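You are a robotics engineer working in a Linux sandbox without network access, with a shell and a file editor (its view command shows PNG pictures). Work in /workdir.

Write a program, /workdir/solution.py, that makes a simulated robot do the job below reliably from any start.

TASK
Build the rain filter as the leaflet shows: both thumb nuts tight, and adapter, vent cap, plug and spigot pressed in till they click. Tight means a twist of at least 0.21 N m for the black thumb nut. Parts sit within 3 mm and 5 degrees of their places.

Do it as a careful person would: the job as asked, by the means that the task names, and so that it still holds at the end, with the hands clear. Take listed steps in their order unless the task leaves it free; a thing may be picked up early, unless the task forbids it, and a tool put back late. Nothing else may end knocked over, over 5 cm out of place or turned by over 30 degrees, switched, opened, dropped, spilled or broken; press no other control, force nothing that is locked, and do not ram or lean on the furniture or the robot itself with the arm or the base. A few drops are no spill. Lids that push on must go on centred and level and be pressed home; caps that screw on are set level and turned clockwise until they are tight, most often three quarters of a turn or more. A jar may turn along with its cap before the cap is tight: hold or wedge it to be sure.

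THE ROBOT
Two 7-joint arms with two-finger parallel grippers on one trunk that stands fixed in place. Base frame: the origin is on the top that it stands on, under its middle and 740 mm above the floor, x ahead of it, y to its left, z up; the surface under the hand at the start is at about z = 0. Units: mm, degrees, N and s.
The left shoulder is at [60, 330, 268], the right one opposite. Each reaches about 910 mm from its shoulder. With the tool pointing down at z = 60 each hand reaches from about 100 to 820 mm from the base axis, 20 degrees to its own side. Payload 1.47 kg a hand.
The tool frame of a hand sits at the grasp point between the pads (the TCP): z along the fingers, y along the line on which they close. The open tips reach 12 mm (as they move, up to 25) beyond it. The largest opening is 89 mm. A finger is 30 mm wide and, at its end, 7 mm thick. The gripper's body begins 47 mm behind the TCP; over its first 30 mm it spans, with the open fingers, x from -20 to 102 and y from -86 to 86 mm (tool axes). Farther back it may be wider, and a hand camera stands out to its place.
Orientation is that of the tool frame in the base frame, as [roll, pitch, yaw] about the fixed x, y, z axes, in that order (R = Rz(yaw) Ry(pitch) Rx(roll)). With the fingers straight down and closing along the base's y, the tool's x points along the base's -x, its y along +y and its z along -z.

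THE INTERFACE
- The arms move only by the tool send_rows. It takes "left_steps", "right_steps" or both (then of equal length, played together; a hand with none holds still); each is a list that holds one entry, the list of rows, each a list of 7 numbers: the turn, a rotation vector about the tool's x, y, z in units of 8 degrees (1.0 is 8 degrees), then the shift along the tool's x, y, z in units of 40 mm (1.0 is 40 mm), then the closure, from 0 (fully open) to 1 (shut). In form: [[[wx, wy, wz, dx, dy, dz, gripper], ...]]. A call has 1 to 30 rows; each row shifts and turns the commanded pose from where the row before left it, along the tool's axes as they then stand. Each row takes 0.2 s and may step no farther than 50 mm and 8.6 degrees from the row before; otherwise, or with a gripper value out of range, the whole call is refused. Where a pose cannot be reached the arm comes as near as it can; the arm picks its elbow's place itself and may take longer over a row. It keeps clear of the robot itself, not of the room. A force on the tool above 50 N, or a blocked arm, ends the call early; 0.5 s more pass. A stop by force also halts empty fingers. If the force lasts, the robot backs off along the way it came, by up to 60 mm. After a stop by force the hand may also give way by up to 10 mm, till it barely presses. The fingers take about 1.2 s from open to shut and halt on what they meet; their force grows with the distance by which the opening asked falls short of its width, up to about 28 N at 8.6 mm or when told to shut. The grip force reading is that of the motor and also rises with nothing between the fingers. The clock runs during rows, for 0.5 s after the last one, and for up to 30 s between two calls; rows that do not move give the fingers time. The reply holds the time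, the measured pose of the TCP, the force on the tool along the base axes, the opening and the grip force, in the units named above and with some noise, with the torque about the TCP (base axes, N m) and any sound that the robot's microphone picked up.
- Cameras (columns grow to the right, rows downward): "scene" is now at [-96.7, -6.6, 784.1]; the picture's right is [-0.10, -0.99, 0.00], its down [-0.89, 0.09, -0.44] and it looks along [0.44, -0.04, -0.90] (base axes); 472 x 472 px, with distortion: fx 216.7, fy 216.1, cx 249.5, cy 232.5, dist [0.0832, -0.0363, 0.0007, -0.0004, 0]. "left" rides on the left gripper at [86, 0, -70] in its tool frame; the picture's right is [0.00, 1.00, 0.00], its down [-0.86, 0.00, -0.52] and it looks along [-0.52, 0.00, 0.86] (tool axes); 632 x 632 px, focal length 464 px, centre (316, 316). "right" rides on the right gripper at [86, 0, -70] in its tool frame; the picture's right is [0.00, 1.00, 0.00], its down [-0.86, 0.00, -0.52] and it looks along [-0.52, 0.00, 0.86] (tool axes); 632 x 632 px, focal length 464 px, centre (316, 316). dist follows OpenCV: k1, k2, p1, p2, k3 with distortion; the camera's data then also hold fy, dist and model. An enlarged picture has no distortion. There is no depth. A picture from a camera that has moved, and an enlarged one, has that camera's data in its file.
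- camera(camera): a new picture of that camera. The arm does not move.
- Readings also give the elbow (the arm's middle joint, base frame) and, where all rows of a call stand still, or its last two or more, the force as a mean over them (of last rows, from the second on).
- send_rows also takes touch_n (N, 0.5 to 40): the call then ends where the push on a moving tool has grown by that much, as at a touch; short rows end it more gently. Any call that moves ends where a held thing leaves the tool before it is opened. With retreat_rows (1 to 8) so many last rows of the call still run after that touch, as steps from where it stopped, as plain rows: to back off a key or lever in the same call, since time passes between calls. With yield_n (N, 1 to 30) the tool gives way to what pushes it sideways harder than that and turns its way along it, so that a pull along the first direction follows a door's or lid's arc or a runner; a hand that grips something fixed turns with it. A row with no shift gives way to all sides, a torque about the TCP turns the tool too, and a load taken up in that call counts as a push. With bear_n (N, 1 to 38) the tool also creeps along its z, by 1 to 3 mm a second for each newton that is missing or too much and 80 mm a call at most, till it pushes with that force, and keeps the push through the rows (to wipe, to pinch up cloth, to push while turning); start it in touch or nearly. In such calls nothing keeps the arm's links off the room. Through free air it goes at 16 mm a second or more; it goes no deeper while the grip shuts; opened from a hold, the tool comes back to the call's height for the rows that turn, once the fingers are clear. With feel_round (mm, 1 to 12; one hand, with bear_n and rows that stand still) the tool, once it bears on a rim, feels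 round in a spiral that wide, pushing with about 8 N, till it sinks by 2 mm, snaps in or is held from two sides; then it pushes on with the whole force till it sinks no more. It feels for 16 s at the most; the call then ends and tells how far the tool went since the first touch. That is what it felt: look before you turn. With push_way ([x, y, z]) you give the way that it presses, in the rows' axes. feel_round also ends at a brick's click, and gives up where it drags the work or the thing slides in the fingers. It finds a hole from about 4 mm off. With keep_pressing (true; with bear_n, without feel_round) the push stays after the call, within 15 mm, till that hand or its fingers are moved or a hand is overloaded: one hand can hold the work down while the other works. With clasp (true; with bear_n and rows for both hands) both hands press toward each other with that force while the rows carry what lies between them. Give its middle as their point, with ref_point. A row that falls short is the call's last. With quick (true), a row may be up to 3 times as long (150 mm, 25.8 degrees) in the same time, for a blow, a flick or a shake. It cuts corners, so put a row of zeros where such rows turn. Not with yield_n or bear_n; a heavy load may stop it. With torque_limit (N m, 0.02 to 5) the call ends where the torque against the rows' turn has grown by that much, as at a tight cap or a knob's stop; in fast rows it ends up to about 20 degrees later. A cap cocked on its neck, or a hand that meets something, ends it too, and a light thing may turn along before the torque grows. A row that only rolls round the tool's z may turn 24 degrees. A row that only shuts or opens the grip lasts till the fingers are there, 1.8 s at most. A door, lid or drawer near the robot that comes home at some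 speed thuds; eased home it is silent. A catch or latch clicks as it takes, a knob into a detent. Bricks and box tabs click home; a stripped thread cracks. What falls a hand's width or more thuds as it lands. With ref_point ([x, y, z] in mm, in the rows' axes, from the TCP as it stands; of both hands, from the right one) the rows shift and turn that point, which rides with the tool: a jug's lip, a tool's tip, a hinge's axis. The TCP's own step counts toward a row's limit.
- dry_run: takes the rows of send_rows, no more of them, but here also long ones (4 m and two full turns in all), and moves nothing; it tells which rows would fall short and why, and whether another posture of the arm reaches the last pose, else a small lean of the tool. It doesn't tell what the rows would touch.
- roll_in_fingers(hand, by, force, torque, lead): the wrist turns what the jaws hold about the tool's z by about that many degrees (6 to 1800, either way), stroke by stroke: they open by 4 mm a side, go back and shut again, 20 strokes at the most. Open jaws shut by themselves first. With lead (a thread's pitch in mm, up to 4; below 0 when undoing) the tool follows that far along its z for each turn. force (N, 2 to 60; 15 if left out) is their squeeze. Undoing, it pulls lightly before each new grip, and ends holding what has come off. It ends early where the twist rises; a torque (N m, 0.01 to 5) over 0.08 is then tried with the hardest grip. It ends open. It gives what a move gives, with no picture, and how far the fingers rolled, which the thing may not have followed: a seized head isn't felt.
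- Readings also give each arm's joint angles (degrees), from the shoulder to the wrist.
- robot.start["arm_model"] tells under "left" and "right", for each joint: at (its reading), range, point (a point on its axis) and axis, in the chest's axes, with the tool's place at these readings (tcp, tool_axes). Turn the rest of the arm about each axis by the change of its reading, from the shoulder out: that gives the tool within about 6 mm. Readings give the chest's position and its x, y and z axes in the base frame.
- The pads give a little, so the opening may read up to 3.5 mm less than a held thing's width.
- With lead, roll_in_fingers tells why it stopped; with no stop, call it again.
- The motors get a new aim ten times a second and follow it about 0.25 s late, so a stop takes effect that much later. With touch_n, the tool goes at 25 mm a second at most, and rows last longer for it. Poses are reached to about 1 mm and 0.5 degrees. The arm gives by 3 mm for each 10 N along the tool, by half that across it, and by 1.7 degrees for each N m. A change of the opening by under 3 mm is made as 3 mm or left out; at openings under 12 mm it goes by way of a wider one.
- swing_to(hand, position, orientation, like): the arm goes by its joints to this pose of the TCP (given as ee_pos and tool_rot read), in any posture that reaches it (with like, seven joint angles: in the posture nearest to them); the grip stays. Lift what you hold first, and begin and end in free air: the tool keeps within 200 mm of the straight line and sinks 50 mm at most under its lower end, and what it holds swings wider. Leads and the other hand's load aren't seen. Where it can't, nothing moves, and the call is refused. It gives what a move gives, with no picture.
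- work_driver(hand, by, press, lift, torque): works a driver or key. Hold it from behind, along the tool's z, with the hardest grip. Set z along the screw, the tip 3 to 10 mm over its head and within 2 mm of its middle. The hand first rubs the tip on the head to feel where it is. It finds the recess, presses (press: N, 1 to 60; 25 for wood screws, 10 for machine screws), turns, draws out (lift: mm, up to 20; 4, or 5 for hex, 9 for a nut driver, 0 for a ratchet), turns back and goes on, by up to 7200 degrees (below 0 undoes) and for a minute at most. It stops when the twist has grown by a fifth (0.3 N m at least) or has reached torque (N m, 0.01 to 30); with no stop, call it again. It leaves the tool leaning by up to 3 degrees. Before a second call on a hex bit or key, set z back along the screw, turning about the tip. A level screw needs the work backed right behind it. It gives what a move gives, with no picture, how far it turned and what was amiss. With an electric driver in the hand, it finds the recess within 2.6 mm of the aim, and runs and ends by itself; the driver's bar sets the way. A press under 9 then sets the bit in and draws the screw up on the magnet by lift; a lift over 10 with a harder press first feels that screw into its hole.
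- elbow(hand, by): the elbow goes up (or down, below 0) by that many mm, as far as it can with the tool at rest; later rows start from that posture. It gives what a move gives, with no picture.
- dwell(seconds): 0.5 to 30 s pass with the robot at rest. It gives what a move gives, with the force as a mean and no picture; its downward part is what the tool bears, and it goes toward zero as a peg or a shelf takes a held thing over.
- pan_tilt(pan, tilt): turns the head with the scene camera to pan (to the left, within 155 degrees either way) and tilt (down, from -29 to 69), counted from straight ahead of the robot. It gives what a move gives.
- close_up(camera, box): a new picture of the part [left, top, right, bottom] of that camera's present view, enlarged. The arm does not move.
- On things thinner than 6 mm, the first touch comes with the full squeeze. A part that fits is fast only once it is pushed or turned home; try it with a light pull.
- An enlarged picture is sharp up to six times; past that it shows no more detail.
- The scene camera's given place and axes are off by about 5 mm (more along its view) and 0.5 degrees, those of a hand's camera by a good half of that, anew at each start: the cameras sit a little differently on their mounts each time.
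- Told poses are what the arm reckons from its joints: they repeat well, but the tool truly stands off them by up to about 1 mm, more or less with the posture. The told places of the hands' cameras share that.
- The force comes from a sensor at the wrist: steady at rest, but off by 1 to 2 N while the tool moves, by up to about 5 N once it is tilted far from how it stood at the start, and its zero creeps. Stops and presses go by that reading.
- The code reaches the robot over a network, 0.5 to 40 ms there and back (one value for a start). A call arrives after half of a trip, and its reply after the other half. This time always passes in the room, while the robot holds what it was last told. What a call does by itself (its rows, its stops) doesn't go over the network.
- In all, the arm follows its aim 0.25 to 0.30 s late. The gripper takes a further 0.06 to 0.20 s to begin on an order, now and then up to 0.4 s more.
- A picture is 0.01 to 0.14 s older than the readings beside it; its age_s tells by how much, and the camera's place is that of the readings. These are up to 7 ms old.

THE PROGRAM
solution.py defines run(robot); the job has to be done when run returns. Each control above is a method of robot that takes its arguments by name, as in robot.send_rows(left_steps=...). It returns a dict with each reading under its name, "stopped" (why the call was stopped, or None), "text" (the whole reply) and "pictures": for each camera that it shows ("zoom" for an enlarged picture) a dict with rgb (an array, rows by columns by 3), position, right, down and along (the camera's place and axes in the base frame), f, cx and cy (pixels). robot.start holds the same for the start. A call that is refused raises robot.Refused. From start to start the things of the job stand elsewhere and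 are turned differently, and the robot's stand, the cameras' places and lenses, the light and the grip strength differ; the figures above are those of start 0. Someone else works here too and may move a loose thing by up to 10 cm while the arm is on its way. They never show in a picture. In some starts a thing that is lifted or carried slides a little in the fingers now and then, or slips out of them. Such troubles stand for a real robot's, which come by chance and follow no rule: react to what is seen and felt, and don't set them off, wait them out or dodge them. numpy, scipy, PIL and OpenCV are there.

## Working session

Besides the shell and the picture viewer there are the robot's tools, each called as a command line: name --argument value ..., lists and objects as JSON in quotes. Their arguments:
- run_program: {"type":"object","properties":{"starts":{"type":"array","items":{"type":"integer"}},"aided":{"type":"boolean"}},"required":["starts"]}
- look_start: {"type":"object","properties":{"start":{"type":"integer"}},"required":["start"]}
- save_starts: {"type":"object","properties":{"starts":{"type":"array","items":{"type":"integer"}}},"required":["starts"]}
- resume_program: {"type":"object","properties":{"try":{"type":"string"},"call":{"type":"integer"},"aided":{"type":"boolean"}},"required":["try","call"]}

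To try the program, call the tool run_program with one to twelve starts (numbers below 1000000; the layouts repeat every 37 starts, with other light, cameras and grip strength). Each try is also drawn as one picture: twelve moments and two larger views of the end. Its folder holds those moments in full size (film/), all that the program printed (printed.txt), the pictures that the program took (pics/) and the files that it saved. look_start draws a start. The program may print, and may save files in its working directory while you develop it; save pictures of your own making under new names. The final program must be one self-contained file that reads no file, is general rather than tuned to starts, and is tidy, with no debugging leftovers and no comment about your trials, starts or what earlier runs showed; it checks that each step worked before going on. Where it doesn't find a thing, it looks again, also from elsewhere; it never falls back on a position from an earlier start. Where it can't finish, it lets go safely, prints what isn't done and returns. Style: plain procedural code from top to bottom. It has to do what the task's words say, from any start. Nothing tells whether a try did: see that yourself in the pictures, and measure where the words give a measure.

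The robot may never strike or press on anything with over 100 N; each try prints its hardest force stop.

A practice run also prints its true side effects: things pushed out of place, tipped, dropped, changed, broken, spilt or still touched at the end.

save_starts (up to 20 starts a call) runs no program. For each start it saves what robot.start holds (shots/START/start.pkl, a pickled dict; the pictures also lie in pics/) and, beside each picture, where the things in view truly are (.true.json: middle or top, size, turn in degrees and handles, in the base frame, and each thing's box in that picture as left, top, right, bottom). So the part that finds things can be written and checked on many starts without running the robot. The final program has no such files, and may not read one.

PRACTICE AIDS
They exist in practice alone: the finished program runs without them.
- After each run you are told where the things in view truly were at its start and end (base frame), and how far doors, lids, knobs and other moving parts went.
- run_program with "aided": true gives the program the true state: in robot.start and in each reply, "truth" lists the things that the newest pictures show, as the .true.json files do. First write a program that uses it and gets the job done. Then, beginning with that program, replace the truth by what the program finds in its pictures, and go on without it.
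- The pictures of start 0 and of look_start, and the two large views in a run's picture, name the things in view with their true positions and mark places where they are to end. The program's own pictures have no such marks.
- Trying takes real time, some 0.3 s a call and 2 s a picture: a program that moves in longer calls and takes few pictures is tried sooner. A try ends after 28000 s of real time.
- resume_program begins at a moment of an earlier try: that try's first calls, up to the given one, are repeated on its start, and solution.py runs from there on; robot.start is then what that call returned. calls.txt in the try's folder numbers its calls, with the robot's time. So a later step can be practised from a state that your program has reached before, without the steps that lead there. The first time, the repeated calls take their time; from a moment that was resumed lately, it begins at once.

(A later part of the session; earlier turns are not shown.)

```bash
cd /workdir && ls && wc -l src/*.py dev/*.py && cat src/a_geometry.py src/b_shapes.py
```

```text
__pycache__
dev
pics
runs
shots
solution.py
src
start0
v
  190 src/a_geometry.py
   85 src/b_shapes.py
  102 src/c_arm.py
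  184 src/d_moves.py
   97 src/e_grips.py
   33 dev/base0.py
   74 dev/calib0.py
   57 dev/exp1.py
   83 dev/exp2.py
  106 dev/exp3.py
   35 dev/geo.py
   10 dev/lib.py
   13 dev/mont.py
   12 dev/plan_all.py
   18 dev/t1.py
   15 dev/t2.py
   28 dev/truth.py
 1142 total
from types import SimpleNamespace

import cv2
import numpy as np
from scipy import ndimage
from scipy.optimize import least_squares
from scipy.sparse.csgraph import dijkstra
from scipy.spatial.transform import Rotation

UP = np.array([0.0, 0.0, 1.0])


# ---------------------------------------------------------------- poses (4 x 4, mm and degrees)

def frame(place=(0, 0, 0), axes=None):
    pose = np.eye(4)
    pose[:3, 3] = place
    if axes is not None:
        pose[:3, :3] = axes
    return pose


def shift(x=0.0, y=0.0, z=0.0):
    return frame((x, y, z))


def turn(x=0.0, y=0.0, z=0.0):
    """The pose that turns by this rotation vector."""
    return frame(axes=cv2.Rodrigues(np.radians([float(x), float(y), float(z)]))[0])


def inverse(pose):
    return frame(-pose[:3, :3].T @ pose[:3, 3], pose[:3, :3].T)


def carry(pose, points):
    return np.asarray(points, float) @ pose[:3, :3].T + pose[:3, 3]


def carry_each(poses, points):
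    return points @ poses[:, :3, :3].transpose(0, 2, 1) + poses[:, None, :3, 3]


def turn_of(pose):
    return np.degrees(Rotation.from_matrix(pose[:3, :3]).as_rotvec())


def nudged(pose, by):
    """The pose shifted by by[:3] and turned by by[3:], both in its own axes."""
    return pose @ shift(*by[:3]) @ turn(*by[3:])


def unit(v):
    return v / np.maximum(np.linalg.norm(v, axis=-1, keepdims=True), 1e-9)


def heading(v):
    return np.degrees(np.arctan2(v[1], v[0]))


# ---------------------------------------------------------------- shapes: lists of prisms

def prism(half_x, half_y, low, high, corner=0.0, wall=0.0, at=None, edges=True):
    """An upright prism on a rounded rectangle; hollow if it has a wall."""
    at = np.eye(4) if at is None else at
    return dict(half=np.array([half_x, half_y, (high - low) / 2]), corner=corner, wall=wall,
                at=at @ shift(z=(low + high) / 2), edges=edges)


def block(xs, ys, zs, **more):
    middle = shift(np.mean(xs), np.mean(ys))
    return prism(np.ptp(xs) / 2, np.ptp(ys) / 2, min(zs), max(zs), at=middle, **more)


def rod(radius, low, high, bore=0.0, **more):
    return prism(radius, radius, low, high, radius, radius - bore if bore else 0.0, **more)


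def ball(radius, at=None):
    return rod(radius, -radius, radius, at=at, edges="ball")


def placed(shape, pose):
    return [dict(solid, at=pose @ solid["at"]) for solid in shape]


def distance(shape, points):
    """Signed distance of each point from the shape."""
    points = np.asarray(points, np.float32)
    nearest = np.full(points.shape[:-1], 1e3, np.float32)
    for solid in shape:
        at = solid["at"].astype(np.float32)
        local = np.abs((points - at[:3, 3]) @ at[:3, :3]) - solid["half"].astype(np.float32)
        x, y, z = local[..., 0] + solid["corner"], local[..., 1] + solid["corner"], local[..., 2]
        if solid["edges"] == "ball":
            nearest = np.minimum(nearest, np.sqrt(x * x + y * y + (z + solid["corner"]) ** 2) - solid["corner"])
            continue
        side = np.hypot(np.maximum(x, 0), np.maximum(y, 0)) + np.minimum(np.maximum(x, y), 0) - solid["corner"]
        if solid["wall"]:
            side = np.abs(side + solid["wall"] / 2) - solid["wall"] / 2
        away = np.hypot(np.maximum(side, 0), np.maximum(z, 0)) + np.minimum(np.maximum(side, z), 0)
        nearest = np.minimum(nearest, away)
    return nearest


def clearance(shape, points, radii=0.0, enough=30.0):
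    """For each set of points (or balls), its least distance from the shape, up to enough."""
    flat = np.asarray(points, np.float32).reshape(-1, 3)
    gaps = np.full(len(flat), 1e3, np.float32)
    low, high, beyond = flat.min(0), flat.max(0), enough + np.max(radii)
    x, y, z = flat.T.copy()
    for solid in shape:
        middle, reach = solid["at"][:3, 3], np.abs(solid["at"][:3, :3]) @ solid["half"] + beyond
        if (middle + reach > low).all() and (middle - reach < high).all():
            near = np.flatnonzero((np.abs(x - float(middle[0])) < reach[0]) & (np.abs(y - float(middle[1])) < reach[1])
                                  & (np.abs(z - float(middle[2])) < reach[2]))
            gaps[near] = np.minimum(gaps[near], distance([solid], flat[near]))
    return np.minimum((gaps.reshape(np.shape(points)[:-1]) - radii).min(-1), enough)


def loop(half_x, half_y, corner, step):
    """Points and tangents round a rounded rectangle."""
    points, tangents = [], []
    for k in range(4):
        out = np.array([np.cos(k * np.pi / 2), np.sin(k * np.pi / 2)])
        along = np.array([-out[1], out[0]])
        reach, span = ((half_x, half_y - corner), (half_y, half_x - corner))[k % 2]
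        count = int(round(2 * span / step))
        for s in (np.arange(count) + 0.5) / max(count, 1) * 2 - 1:
            points.append(out * reach + along * span * s)
            tangents.append(along)
        count = int(np.ceil(corner * np.pi / 2 / step))
        for a in (np.arange(count) + 0.5) / max(count, 1) * np.pi / 2:
            points.append(out * (reach - corner + corner * np.cos(a)) + along * (span + corner * np.sin(a)))
            tangents.append(along * np.cos(a) - out * np.sin(a))
    return np.reshape(points, (-1, 2)), np.reshape(tangents, (-1, 2))


def outline(shape, eye, step):
    """Points and tangents on the edges of a shape, and on its contours as seen from eye."""
    points, tangents = [], []
    for solid in shape:
        if not solid["edges"]:
            continue
        (half_x, half_y, half_z), corner, wall = solid["half"], solid["corner"], solid["wall"]
        seen_from = carry(inverse(solid["at"]), eye)
        own, ways = [], []
        if solid["edges"] == "ball":
            far = np.linalg.norm(seen_from)
            ring, way = loop(*[half_x * np.sqrt(1 - (half_x / far) ** 2)] * 3, step)
            across = unit(np.cross(seen_from, [0.6, 0.8, 0.0]))
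            plane = np.array([across, np.cross(seen_from / far, across)])
            own, ways = [ring @ plane + seen_from * (half_x / far) ** 2], [way @ plane]
        else:
            for inset in (0.0, wall) if wall else (0.0,):
                ring, way = loop(half_x - inset, half_y - inset, max(corner - inset, 0), step)
                for z in {"top": [half_z], "sides": []}.get(solid["edges"], [-half_z, half_z]):
                    own.append(np.c_[ring, np.full(len(ring), z)])
                    ways.append(np.c_[way, np.zeros(len(ring))])
            posts = []
            if corner == 0:
                posts = [(half_x * a, half_y * b) for a in (-1, 1) for b in (-1, 1)]
            elif corner == half_x == half_y and np.hypot(*seen_from[:2]) > corner:
                graze = np.arccos(corner / np.hypot(*seen_from[:2]))
                bearing = np.arctan2(seen_from[1], seen_from[0])
                posts = [(corner * np.cos(a), corner * np.sin(a)) for a in (bearing - graze, bearing + graze)]
            count = int(round(2 * half_z / step)) if solid["edges"] != "top" else 0
            for post in posts if count else []:
                own.append(np.c_[np.tile(post, (count, 1)), ((np.arange(count) + 0.5) / count * 2 - 1) * half_z])
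                ways.append(np.tile(UP, (count, 1)))
        if own:
            points.append(carry(solid["at"], np.vstack(own)))
            tangents.append(np.vstack(ways) @ solid["at"][:3, :3].T)
    return np.vstack(points), np.vstack(tangents)


def in_sight(points, eye, shape):
    """Which points the shape does not hide from eye."""
    way = unit(eye - points)
    whole = np.linalg.norm(eye - points, axis=1)
    gone = np.full(len(points), 0.6)
    free = np.ones(len(points), bool)
    for k in range(26):
        active = np.flatnonzero(free & (gone < whole - 5))
        if not len(active):
            break
        gap = distance(shape, points[active] + way[active] * gone[active, None])
        free[active] = gap > -0.08
        gone[active] += np.maximum(gap, 0.6 + 0.12 * k)
    return free


# ---------------------------------------------------------------- what the things look like

RIM = 94.0                     # top of the housing's walls
FLOOR = 20.0                   # its inner floor
BASKET_Y, BALL_Y, STUD_Y = 72.0, -82.0, 138.0
PORTS = {"plug": shift(-61, BASKET_Y, 42) @ turn(y=-90), "spigot": shift(-61, BALL_Y, 60) @ turn(y=-90)}
SLOTS = {"weir plate": 20.0, "coarse screen": -10.0, "fine screen": -40.0}

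HOUSING = [prism(49, 114, 0, RIM, wall=4, edges="top"), prism(45, 110, 0, FLOOR, edges=False),
           rod(30, 0, 29.2, 27.9, at=shift(y=BASKET_Y), edges="top"), rod(23.5, 0, 45.2, 21.3, at=shift(y=BALL_Y), edges="top"),
           *[rod(13, -13, 0, 9.6, at=port, edges="top") for port in PORTS.values()],
           *[block((-12, 12), (side * 114, side * 150), (0, RIM), edges="top") for side in (-1, 1)],
           *[block((-12, 12), (side * 150, side * 172), (0, 6), edges=False) for side in (-1, 1)],
           *[rod(3.8, RIM, 108, at=shift(y=side * STUD_Y), edges=False) for side in (-1, 1)],
           *[block((side * 39.5, side * 46), (-46.5, 26.5), (0, RIM), edges=False) for side in (-1, 1)]]
LID = [prism(49, 114, 0, 3, edges="top"), prism(6, 31, 3, 27, edges="top"),
       rod(28, 3, 20.5, 25.5, at=shift(y=BASKET_Y), edges="top"), rod(6.7, 3, 15.3, at=shift(y=BALL_Y), edges="top"),
       *[block((-14, 14), (side * 114, side * 152), (0, 3), edges="top") for side in (-1, 1)],
       *[rod(4.8, 0, 3, at=shift(y=side * STUD_Y), edges="top") for side in (-1, 1)]]
PLATE = [prism(44, 3, 0, 72)]
NUT = [rod(14.7, 4, 16, 4.3), rod(8, 0, 4, edges=False)]
STOPPER = [rod(13, 0, 22), rod(8, -10, 0), rod(6.8, -13, -10, edges=False)]
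SHAPES = {
    "housing": HOUSING, "lid": LID, "weir plate": PLATE, "coarse screen": PLATE, "fine screen": PLATE,
    "basket": [rod(28, 58, 72, 25.7), rod(24.3, 0, 8), rod(26, 8, 58, 24, edges=False)],
    "ball": [ball(18)],
    "first nut": NUT, "second nut": NUT,
    "adapter": [prism(40.3, 28.9, 20, 43, 11, 2.6), rod(24.5, 0, 20, 20.5), prism(40, 28.6, 20, 23, 11, 8, edges=False)],
    "vent cap": [rod(12, 0, 16), rod(8, 16, 19, edges=False)],
    "plug": STOPPER, "spigot": STOPPER + [rod(6.5, 22, 41)],
    "stand": [prism(47, 100, 0, 50)],
    "rack": [prism(54, 62, 0, 8), *[block((side * 45, side * 53), (-62, 62), (8, 46)) for side in (-1, 1)]],
    "board": [prism(105, 70, 0, 8, edges="top"), rod(12.5, 8, 13.5, 8.5, at=shift(67.5, 36), edges="top"),
              *[rod(3.5, 8, 16.5, at=shift(5, y), edges="top") for y in (-36, 36)],
              *[block((-85, -52), (y - 2, y + 2), (8, 12.5), edges="top") for y in (-44, -28, 28, 44)]],
    "leaflet": [prism(148, 210, -3, 0, at=turn(y=-63) @ shift(148), edges="top"), block((20, 193), (-210, 210), (0, 30), edges=False)],
}
SHAPES["neighbours"] = [block((-150, 600), (-1400, -455), (0, 45)), block((-150, 600), (-1400, -560), (0, 120)),
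                        block((220, 600), (-1400, -470), (0, 270)), block((-300, 600), (400, 1400), (0, 60))]
BENCH = [block((-500, 1500), (-2000, 2000), (-100, 0)), block((735, 900), (-2000, 2000), (0, 1500))]
STAND = [rod(50, 0, 50), rod(36, 50, 85), block((-80, 67), (-32, 32), (80, 103)),
         rod(16, 0, 720, at=shift(-12, 0, 100) @ turn(y=-9)), block((-160, -70), (-45, 45), (740, 830)),
         *[rod(radius, 0, top, at=shift(60, y)) for y in (-330, 330) for radius, top in ((64, 22), (50, 160))]]


def tip_reach(opening):
    """How far the finger tips reach beyond the TCP."""
    return np.sqrt(54.7 ** 2 - (opening / 2 - 9.4) ** 2) - 29.7


def finger_shape(opening):
    tip, inner = tip_reach(opening), opening / 2
    knuckle = np.array([np.interp(opening, (0, 45, 89), (51, 70, 86)), np.interp(opening, (0, 45, 89), (-37, -49, -66))])
    solids = []
    for side in (-1, 1):
        link = (knuckle - (inner + 13, tip - 43)) * (side, 1)
        at = shift(0, side * (inner + 13), tip - 43) @ turn(x=-np.degrees(np.arctan2(link[0], link[1])))
        solids += [block((-15.3, 15.3), (side * inner, side * (inner + 7)), (tip - 41, tip)),
                   block((-9, 9), (side * (inner + 7), side * (inner + 13)), (tip - 41, tip - 10), edges=False),
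                   block((-15, 15), (side * (inner + 3), side * (inner + 15)), (-50, tip - 41), edges=False),
                   block((-8, 8), (0, side * 12), (0, np.hypot(*link)), edges=False) | dict(at=at @ shift(0, side * 6, np.hypot(*link) / 2))]
    return solids


def hand_shape(opening):
    return finger_shape(opening) + [prism(26, 52, -85, -47, 10), prism(36, 52, -150, -85, 25), rod(40, -200, -150),
                                    block((-57, -28), (-17, 17), (-119, -79)),
                                    prism(14, 14, -13, 13, at=shift(91, 0, -80) @ turn(y=-31)),
                                    prism(30, 6, -6, 6, at=shift(58, 0, -104) @ turn(y=-31))]


def skin(shape, step):
    """Points spread over the surface of a shape."""
    points = []
    for solid in shape:
        half_x, half_y, half_z = solid["half"]
        ring = np.vstack([loop(half_x, half_y, solid["corner"], step)[0],
                          [(a * half_x, b * half_y) for a in (-1, 1) for b in (-1, 1)] if not solid["corner"] else np.zeros((0, 2))])
        layers = [np.c_[ring, np.full(len(ring), z)] for z in np.linspace(-half_z, half_z, int(half_z / step) + 2)]
        if solid["edges"] == "ball":
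            layers = [unit(layer) * half_x for layer in layers]
        points.append(carry(solid["at"], np.vstack(layers)))
    return np.vstack(points)
```

```bash
cd /workdir && cat src/c_arm.py src/d_moves.py
```

```text
# ---------------------------------------------------------------- the arms' geometry

JOINT_MARGIN = np.array([8, 6, 8, 4, 8, 6, 18])
JOINT_WEIGHT = np.array([1, 1.2, 0.8, 0.8, 0.5, 0.5, 0.25])
PARKED = np.array([-150.0, -20, 0, 110, 0, 90, 0])


def chain(arm, angles):
    """For each row of joint angles, how each of the seven links stands against the start."""
    change = np.radians(np.atleast_2d(angles) - arm["at"])
    links, total = [], np.eye(4)
    for k in range(7):
        cross = np.cross(np.eye(3), arm["axis"][k])
        step = np.tile(np.eye(4), (len(change), 1, 1))
        step[:, :3, :3] += np.sin(change[:, k, None, None]) * cross + (1 - np.cos(change[:, k, None, None])) * (cross @ cross)
        step[:, :3, 3] = arm["point"][k] - step[:, :3, :3] @ arm["point"][k]
        total = total @ step
        links.append(total)
    return np.stack(links, 1)


def tool_poses(arm, angles):
    return chain(arm, angles)[:, 6] @ arm["tool"]


def describe_arm(start, hand):
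    """Joint axes and a string of balls that wraps the links, as they stand at the start."""
    model = start["arm_model"][hand]
    chest = frame(start["chest position"], np.transpose(start["chest axes"]))
    point, axis = carry(chest, model["point"]), unit(np.array(model["axis"]) @ chest[:3, :3].T)
    arm = dict(at=np.array(model["at"]), range=np.array(model["range"]), point=point, axis=axis,
               tool=frame(start[hand + "_ee_pos"], Rotation.from_euler("xyz", start[hand + "_tool_rot"], degrees=True).as_matrix()))
    shoulder, top, elbow, wrist, knuckle = point[1], point[2], point[3], point[4], point[6]
    upper, fore = unit(top - shoulder), axis[4] * np.sign(axis[4] @ (wrist - elbow))
    bend = wrist - fore * (fore @ (wrist - elbow))
    side = 1 if hand == "right" else -1
    shoulder_side, elbow_side, wrist_side = side * axis[1], -side * axis[3], side * axis[5]
    spans = [(0, shoulder - 120 * UP, shoulder, 47),
             (1, shoulder + 80 * shoulder_side, shoulder + 75 * shoulder_side + 70 * upper, 48),
             (1, shoulder + 55 * shoulder_side + 100 * upper, shoulder + 150 * upper, 47),
             (2, shoulder + 190 * upper, elbow, 46),
             (3, elbow + 70 * elbow_side, bend + 60 * elbow_side + 60 * fore, 44),
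             (3, bend + 40 * elbow_side + 90 * fore, bend + 140 * fore, 44),
             (4, bend + 180 * fore, wrist - 100 * fore, 42),
             (4, wrist - 70 * fore + 30 * wrist_side, wrist + 45 * wrist_side, 36),
             (5, wrist, knuckle, 42), (5, knuckle, knuckle - 105 * arm["tool"][:3, 2], 42)]
    balls = []
    for link, begin, end, radius in spans:
        for part in np.linspace(0, 1, int(np.linalg.norm(end - begin) / 45) + 2):
            balls.append([link, radius, *(begin + part * (end - begin))])
    balls = np.array(balls)
    arm.update(ball_link=balls[:, 0].astype(int), ball_radius=balls[:, 1], ball_place=balls[:, 2:])
    return arm


def link_balls(arm, angles):
    links = chain(arm, angles)[:, arm["ball_link"]]
    return np.einsum("nbij,bj->nbi", links[..., :3, :3], arm["ball_place"]) + links[..., :3, 3]


def solve_angles(arm, poses, angles, pull=0.1, rounds=45):
    """From these angles, joint angles that give each pose, and whether they do. A pull keeps the elbow up."""
    angles = np.array(angles, float)
    low, high = arm["range"][:, 0] + JOINT_MARGIN, arm["range"][:, 1] - JOINT_MARGIN
    for k in range(rounds):
        links = chain(arm, angles)
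        tools = links[:, 6] @ arm["tool"]
        axes = np.einsum("njab,jb->nja", links[..., :3, :3], arm["axis"])
        points = np.einsum("njab,jb->nja", links[..., :3, :3], arm["point"]) + links[..., :3, 3]
        slopes = np.concatenate([np.cross(axes, tools[:, None, :3, 3] - points) / 250, axes], 2).transpose(0, 2, 1)
        twist = Rotation.from_matrix(poses[:, :3, :3] @ tools[:, :3, :3].transpose(0, 2, 1)).as_rotvec()
        miss = np.c_[(poses[:, :3, 3] - tools[:, :3, 3]) / 250, twist]
        size = np.linalg.norm(miss, axis=1)
        if not np.any(pull) and size.max() < 2e-4:
            break
        drift = -np.radians(angles) * (0, 0, 1, 0, 0.15, 0, 0) * pull * (k < rounds - 10)
        wanted = miss * np.minimum(1, 0.5 / np.maximum(size, 1e-9))[:, None] - np.einsum("nij,nj->ni", slopes, drift)
        stiffness = slopes @ slopes.transpose(0, 2, 1) + np.eye(6) * (1e-4 + 0.02 * np.minimum(size, 1))[:, None, None]
        step = np.einsum("nij,ni->nj", slopes, np.linalg.solve(stiffness, wanted[..., None])[..., 0]) + drift
        angles = np.clip(angles + np.degrees(step), low, high)
    return angles, size < 1e-3


def first_angles(arm, poses):
    """A rough posture for each pose: facing it, elbow up, the wrist rolled about right."""
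    wrists = poses[:, :3, 3] - 250 * poses[:, :3, 2] - arm["point"][1]
    angles = np.tile([0.0, 0, 0, 100, 0, 80, 0], (len(poses), 1))
    angles[:, 0] = np.degrees(np.arctan2(wrists[:, 1], wrists[:, 0])) * np.sign(arm["axis"][0, 2])
    links = chain(arm, angles)[:, 6]
    twist = Rotation.from_matrix(poses[:, :3, :3] @ (links @ arm["tool"])[:, :3, :3].transpose(0, 2, 1)).as_quat(canonical=True)
    along = np.einsum("ni,ni->n", twist[:, :3], links[:, :3, :3] @ arm["axis"][6])
    angles[:, 6] = np.degrees(2 * np.arctan2(along, twist[:, 3]))
    return angles


def awkwardness(arm, angles):
    """A cost for postures near the joints' ends, with the elbow swung out or with the arm stretched."""
    room = np.minimum(angles - arm["range"][:, 0], arm["range"][:, 1] - angles)
    return ((np.maximum(1 - room / (30, 25, 30, 22, 30, 25, 45), 0) ** 2).sum(-1) * 4
            + (angles[..., 2] / 60) ** 2 + np.maximum(1 - angles[..., 3] / 60, 0) * 4)


# ---------------------------------------------------------------- moving an arm

HANDS = ("left", "right")
OPEN = 88.8


class Trouble(Exception):
    """A step did not work."""


def call(job, control, **arguments):
    job.now = getattr(job.robot, control)(**arguments)
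    return job.now


def tool(job, hand):
    return frame(job.now[hand + "_ee_pos"], Rotation.from_euler("xyz", job.now[hand + "_tool_rot"], degrees=True).as_matrix())


def posture(job, hand):
    return np.array(job.now[hand + "_joint angles"], float)


def width(job, hand):
    return job.now[hand + "_grip_width"]


def other(hand):
    return HANDS[hand == "left"]


def room(job, without=()):
    """The shape of everything that stands about."""
    return BENCH + STAND + [solid for name, pose in job.places.items() if name not in without
                            for solid in placed(SHAPES[name], pose)]


def arm_shape(job, hand, angles):
    arm = job.arms[hand]
    balls = [ball(radius, frame(place)) for radius, place in zip(arm["ball_radius"], link_balls(arm, angles)[0])]
    return balls + placed(hand_shape(OPEN), tool_poses(arm, angles)[0])


def hand_points(opening, step):
    solids = hand_shape(opening)
    return np.vstack([skin(solids[:8], step), skin(solids[8:], 14)])


def link_room(arm, angles, obstacles):
    """How far the links stay from the obstacles, and the hand from the arm's own shoulder, in each posture."""
    balls, moving = link_balls(arm, angles), arm["ball_link"] > 0
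    inner = arm["ball_link"] < 3
    corners = carry_each(tool_poses(arm, angles), np.array([[0, 0, -20], [0, 50, -50], [0, -50, -50], [75, 0, -80], [0, 0, -130]]))
    own = np.linalg.norm(corners[:, :, None] - balls[:, None, inner], axis=-1) - arm["ball_radius"][inner] - 40
    return np.minimum(clearance(obstacles, balls[:, moving], arm["ball_radius"][moving]), own.min((1, 2)))


def reach(job, hand, poses, obstacles):
    """For each tool pose, the posture and its cost (infinite where there is none)."""
    arm = job.arms[hand]
    seeds = first_angles(arm, poses)
    seeds = np.vstack([seeds, seeds + (-45, -30, 45, 30, 0, 0, 0), seeds + (45, -30, -45, 30, 0, 0, 0)])
    angles, arrived = solve_angles(arm, np.tile(poses, (3, 1, 1)), seeds, pull=np.repeat([[0.15], [0.0], [0.0]], len(poses), 0))
    cost = np.full(len(angles), np.inf)
    if arrived.any():
        free = link_room(arm, angles[arrived], obstacles)
        cost[arrived] = np.where(free > 8, awkwardness(arm, angles[arrived]) + (30 - free) / 10, np.inf)
    best = cost.reshape(3, -1).argmin(0) * len(poses) + np.arange(len(poses))
    return angles[best], cost[best]


def follow(job, hand, angles, poses):
    """The postures in which the arm passes through these poses from these angles on, or None."""
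    postures = []
    for pose in poses:
        angles, arrived = solve_angles(job.arms[hand], pose[None], np.atleast_2d(angles), pull=0, rounds=25)
        if not arrived[0]:
            return None
        postures.append(angles[0])
    return np.array(postures)


def route(job, hand, goal):
    """Postures that lead clear of everything to the goal posture."""
    arm, begin = job.arms[hand], posture(job, hand)
    name, in_hand = job.held.get(hand, (None, None))
    obstacles = room(job) + arm_shape(job, other(hand), posture(job, other(hand)))
    points = hand_points(width(job, hand), 10)
    if name:
        points = np.vstack([points, carry(in_hand, skin(SHAPES[name], 10))])

    def room_at(angles):
        return np.minimum(link_room(arm, angles, obstacles), clearance(obstacles, carry_each(tool_poses(arm, angles), points)))

    ends = np.array([begin, goal])
    at_ends, end_poses = room_at(ends), tool_poses(arm, ends)

    def free(angles):
        return room_at(angles) >= np.minimum(18, (at_ends - 1.5 + 0.4 * np.abs(angles[:, None] - ends).max(2)).min(1))

    def open_way(a, b):
        path = np.linspace(a, b, int(np.abs((b - a) * JOINT_WEIGHT).max() / 1.5) + 2)
        return free(path[::5]).all() and free(path).all()

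    if open_way(begin, goal):
        return ends
    near = [shift(z=height) @ end_poses for height in (35, 70, 130, 220)] + [end_poses @ shift(z=-back) for back in (40, 90)]
    stops = [solve_angles(arm, poses, ends, pull=0.05)[0] for poses in near] + [ends * (1, 0, 0, 0, 0, 0, 1) + PARKED * (0, 1, 1, 1, 1, 1, 0)]
    stops = np.vstack(stops + [pair.mean(0) for pair in stops])
    stray = np.tile(stops, (4, 1)) + np.random.default_rng(0).normal(0, 7, (4 * len(stops), 7)) / JOINT_WEIGHT
    stops = np.vstack([stops, np.clip(stray, *(arm["range"].T * 0.93))])
    stops = np.vstack([ends, stops[free(stops)]])
    lengths, known = np.linalg.norm((stops[:, None] - stops) * JOINT_WEIGHT, axis=2) + 12, set()
    for attempt in range(500):
        before = dijkstra(lengths, indices=1, return_predecessors=True)[1]
        order = [0]
        while before[order[-1]] >= 0:
            order.append(before[order[-1]])
        if len(order) == 1:
            break
        for a, b in set(zip(order, order[1:])) - known:
            if not open_way(stops[a], stops[b]):
                lengths[a, b] = lengths[b, a] = 0
                break
            known.add((a, b))
        else:
            return stops[order]
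    raise Trouble("no free way for the " + hand + " arm")


def travel(job, hand, goal):
    """Swing the arm through free air to a posture."""
    stops = route(job, hand, goal)
    for begin, end in zip(stops, stops[1:]):
        legs = np.abs((end - begin) / (55, 45, 55, 55, 90, 70, 150)).max()
        for angles in np.linspace(begin, end, int(np.ceil(legs)) + 1)[1:] if legs > 0.005 else []:
            pose = tool_poses(job.arms[hand], angles)[0]
            try:
                reply = call(job, "swing_to", hand=hand, position=pose[:3, 3].tolist(), like=angles.tolist(),
                             orientation=Rotation.from_matrix(pose[:3, :3]).as_euler("xyz", degrees=True).tolist())
            except job.robot.Refused as refusal:
                raise Trouble("the " + hand + " arm would not swing: " + str(refusal))
            if reply["stopped"]:
                raise Trouble("the " + hand + " arm was stopped: " + reply["stopped"])


def park(job, hand):
    if np.abs(posture(job, hand) - PARKED).max() > 5:
        travel(job, hand, PARKED)


def send(job, hand, rows, **options):
    """Send rows of a turn (degrees) and a shift (mm) each, with the grip as last set."""
    rows = [[*(np.array(row, float) / (8, 8, 8, 40, 40, 40)).tolist(), job.closure[hand]] for row in rows]
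    return call(job, "send_rows", **{hand + "_steps": [rows]}, **options)


def rows_to(begin, end, step):
    """Rows that take the tool along a straight line."""
    twist, way = turn_of(inverse(begin) @ end), end[:3, 3] - begin[:3, 3]
    count = int(min(30, max(np.linalg.norm(way) / step, np.linalg.norm(twist) / 6, 0) + 1))
    return [[*twist / count, *(begin @ turn(*twist * k / count))[:3, :3].T @ way / count] for k in range(count)]


def glide(job, hand, pose, step=25.0, **options):
    """Move the tool straight to a pose; tell whether something stopped it."""
    return bool(send(job, hand, rows_to(tool(job, hand), pose, step), **options)["stopped"])


def settle(job, hand, pose, within=0.25):
    """Bring the tool, in free air, as exactly to a pose as the arm allows."""
    for attempt in range(4):
        left_over = inverse(tool(job, hand)) @ pose
        if np.linalg.norm(left_over[:3, 3]) < within and np.linalg.norm(turn_of(left_over)) < within:
            break
        if send(job, hand, rows_to(tool(job, hand), pose, 25.0) + [[0] * 6])["stopped"]:
            raise Trouble("the " + hand + " hand met something")


def set_grip(job, hand, opening):
    job.closure[hand] = float(np.clip(1 - opening / OPEN, 0, 1))
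    return send(job, hand, [[0] * 6])
```

```bash
cd /workdir && cat src/e_grips.py dev/truth.py dev/lib.py dev/plan_all.py dev/build.sh
```

```text
# ---------------------------------------------------------------- choosing a grip

def grips_at(point, span, leans, depths, spin=0.0, cost=0.0, upright=0.0):
    """Grips on a point of a part: the tool leans about the closing line and the tips go a depth past the point."""
    return [SimpleNamespace(span=span, cost=cost + abs(abs(lean) - upright) / 12 + rank * 0.8, lean=lean,
                            pose=frame(point) @ turn(z=spin) @ turn(x=180) @ turn(y=lean) @ shift(z=depth - tip_reach(span)))
            for lean in leans for rank, depth in enumerate(depths)]


def spins(count):
    return np.array([turn(z=360 * k / count) for k in range(count)])


def both_ways(*leans):
    return sorted({side * lean for lean in leans for side in (-1, 1)})


LEANS = both_ways(0, 12, 25, 38, 50, 65, 80)
PLATE_GRIPS = grips_at((0, 0, 62), 6, both_ways(0, 12, 25, 38), (8,))
NUT_GRIPS = grips_at((0, 0, 10), 29.4, LEANS, (6, 3, 0))
STOPPER_GRIPS = grips_at((0, 0, 20), 26, (45, 60, 70, 80, 90, 100, -70, -60, -45), (8, 5, 2), upright=80)
GRIPS = {
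    "basket": grips_at((0, 0, 64), 56, LEANS, (9, 4)),
    "ball": grips_at((0, 0, 0), 36, (0,), (4,)),
    "weir plate": PLATE_GRIPS, "coarse screen": PLATE_GRIPS, "fine screen": PLATE_GRIPS,
    "lid": [grip for spin in (-90, 90) for grip in grips_at((0, 0, 16), 12, both_ways(0, 12, 25), (9, 4), spin)],
    "first nut": NUT_GRIPS, "second nut": NUT_GRIPS,
    "adapter": grips_at((0, 0, 33), 57.8, LEANS, (11, 5)) + grips_at((0, 0, 33), 80.6, LEANS, (11,), 90, cost=3),
    "vent cap": grips_at((0, 0, 9), 24, LEANS, (5, 2, -1)),
    "plug": STOPPER_GRIPS, "spigot": STOPPER_GRIPS,
}
SYMMETRY = {name: spins(2) if name in SLOTS or name == "adapter" else spins(24) for name in GRIPS}
SYMMETRY["lid"] = spins(1)
SYMMETRY["ball"] = np.array([spin @ turn(y=lean) for spin in spins(24) for lean in both_ways(0, 8, 16, 30)])
SLACKS = (22.0, 13.0, 7.0)


def hand_options(job, name, pose, grip, obstacles, slacks, way_out=None):
    """The tool poses at which this grip fits on a part at a pose, the widest safe opening for each, and their costs."""
    poses = pose @ SYMMETRY[name] @ grip.pose
    poses = poses[poses[:, 2, 2] < -0.12]
    if not len(poses):
        return poses, np.zeros(0), np.zeros(0)
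    margin, opening = np.full(len(poses), -np.inf), np.zeros(len(poses))
    floor, others = obstacles[:1], obstacles[1:]
    shut = carry_each(poses, hand_points(grip.span, 4))
    fits = np.flatnonzero((clearance(floor, shut, enough=8) > 2) & (clearance(others, shut, enough=8) > 1))
    for slack in slacks if len(fits) else []:
        wide = min(grip.span + slack, OPEN)
        points = hand_points(wide, 4)
        free = clearance(others, carry_each(poses[fits], np.vstack([points, points[::3] - (0, 0, 20), points[::3] - (0, 0, 45)])), enough=8)
        if way_out is not None:
            free = np.minimum(free, clearance(others, shut[fits, ::2] + way_out, enough=8))
        free = np.minimum(free, (wide - grip.span) / 2 + 1)
        better = free > margin[fits] + 0.3
        margin[fits[better]], opening[fits[better]] = free[better], wide
    good = margin > 0.7
    tilt = np.degrees(np.arccos(np.clip(-poses[good, 2, 2], -1, 1)))
    return poses[good], opening[good], 8 / (margin[good] + 0.5) + (tilt / 35) ** 2


def best_option(job, hand, options, obstacles, way_out):
    """The cheapest of these options that the arm can reach and leave again."""
    poses, openings, costs = options
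    order = np.argsort(costs)[:48]
    angles, arm_costs = reach(job, hand, poses[order], obstacles)
    totals = costs[order] + arm_costs + np.abs(angles[:, 6]) / 200
    for k in np.argsort(totals)[:min(6, np.isfinite(totals).sum())]:
        pose = poses[order[k]]
        backed = follow(job, hand, angles[k], [pose @ shift(z=-back) for back in (30, 60)])
        lifted = follow(job, hand, angles[k], [frame(way_out * part) @ pose for part in (0.5, 1)])
        if backed is None or lifted is None or link_room(job.arms[hand], np.vstack([backed, lifted]), obstacles).min() < 5:
            continue
        passed = np.array([pose, pose @ shift(z=-60), frame(way_out) @ pose, frame(way_out + 50 * UP) @ pose])
        if clearance(obstacles, carry_each(passed, skin(hand_shape(OPEN)[8:], 14)), enough=5).min() > 3:
            return SimpleNamespace(pose=pose, opening=openings[order[k]], angles=angles[k], cost=totals[k])
    return None


def plan_move(job, name, now, goal, way_in, hands=HANDS, grips=None):
    """The best hand and grip that take a part from where it is to a goal, which it enters along way_in; or None."""
    obstacles, best = room(job, without=[name]), None
    for grip in sorted(grips or GRIPS[name], key=lambda grip: grip.cost):
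        if best and best.cost < grip.cost + 3.5:
            break
        takes = hand_options(job, name, now, grip, obstacles, SLACKS, 40 * UP)
        puts = len(takes[0]) and hand_options(job, name, goal, grip, obstacles, (12.0, 6.0), -way_in / 2)
        for hand in hands if puts and len(puts[0]) else []:
            about = obstacles + arm_shape(job, other(hand), PARKED)
            take = best_option(job, hand, takes, about, 70 * UP)
            put = take and best_option(job, hand, puts, about, -way_in)
            if put and (not best or grip.cost + take.cost + put.cost + (hand != job.working) * 0.7 < best.cost):
                best = SimpleNamespace(hand=hand, grip=grip, take=take, put=put,
                                       cost=grip.cost + take.cost + put.cost + (hand != job.working) * 0.7)
    return best
TRUE={'weir plate':'weir plate','coarse screen':'coarse screen','fine screen':'fine screen','leaf basket':'basket','float ball':'ball','filter lid':'lid',
 'downspout adapter':'adapter','vent cap':'vent cap','drain plug':'plug','hose spigot':'spigot','filter leaflet':'leaflet','black thumb nut':'first nut'}
MID={'basket':36,'ball':0,'lid':13.5,'adapter':21.5,'vent cap':9.5,'plug':4.5,'spigot':14,'first nut':8,'second nut':8,'weir plate':36,'coarse screen':36,'fine screen':36}
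def true_places(things):
    P={}
    for t in things:
        n=TRUE.get(t['name'])
        if not n: continue
        if n=='first nut' and n in P: n='second nut'
        c=np.array(t['centre'],float)
        if n=='leaflet': P[n]=shift(c[0],c[1])@turn(z=t['yaw']+90)@shift(-96.5); continue
        R=turn(z=t['yaw'])@turn(x=t['tilt'])@turn(z=90)
        if n=='ball': R=np.eye(4)
        P[n]=frame(c)@R@shift(z=-MID[n])
        if t['tilt']==0 and n not in('ball',): P[n][2,3]=t['foot_top_z'][0]
    return P
def true_fixtures(P):
    H=shift(260,round(P['lid'][1,3]))
    return {'housing':H,'stand':H@shift(130),'rack':H@shift(105,260),'board':H@shift(45,-268),'neighbours':H}
def goals(H):
    L=H@shift(z=RIM)
    G={'basket':(H@shift(0,BASKET_Y,FLOOR),-85*UP),'ball':(H@shift(0,BALL_Y,50.5),-75*UP)}
    for n,y in SLOTS.items(): G[n]=(H@shift(0,y,FLOOR),-85*UP)
    G['lid']=(L,-35*UP)
    G['first nut']=(L@shift(0,STUD_Y,3),-35*UP); G['second nut']=(L@shift(0,-STUD_Y,3),-35*UP)
    G['adapter']=(L@shift(0,BASKET_Y,3),-35*UP); G['vent cap']=(L@shift(0,BALL_Y,3),-35*UP)
    for n,p in PORTS.items(): G[n]=(H@p,np.array([25.,0,0]))
    return G
import glob, pickle, json, sys, time
exec(''.join(open(f).read() for f in sorted(glob.glob('/workdir/src/*.py'))))
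exec(open('/workdir/dev/truth.py').read())
def start_of(k): return pickle.load(open(f'/workdir/shots/{k}/start.pkl','rb'))
def truth_of(k):
    out=[]
    for c in('scene','left','right'):
        for t in json.load(open(f'/workdir/shots/{k}/pics/000_{c}.true.json'))['things']:
            if not any(o['name']==t['name'] and o['centre']==t['centre'] for o in out): out.append(t)
    return out
exec(open('/workdir/dev/lib.py').read())
for k in map(int,sys.argv[1:]) if len(sys.argv)>1 else range(37):
    st=start_of(k); P=true_places(truth_of(k)); P.update(true_fixtures(P))
    job=SimpleNamespace(now=st,arms={h:describe_arm(st,h) for h in HANDS},places=P,held={},working='right')
    out=[];t=time.time()
    for n,(g,w) in goals(P['housing']).items():
        if n not in P: out.append(n[:6]+':?'); continue
        p=plan_move(job,n,P[n],g,w)
        if p: job.working=p.hand; out.append(f'{n[:5]}:{p.hand[0]}{p.grip.lean}/{p.cost:.0f}')
        else: out.append(f'{n[:5]}:NONE{P[n][:3,3].round().astype(int).tolist()}')
        P[n]=g
    print(k,int(P['housing'][1,3]),f'{time.time()-t:.0f}s',' '.join(out),flush=True)
#!/bin/bash
# build.sh [extra files]: solution.py from src and the extras
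cd /workdir; cat src/*.py "$@" > solution.py; python3 -m py_compile solution.py && wc -l solution.py
```

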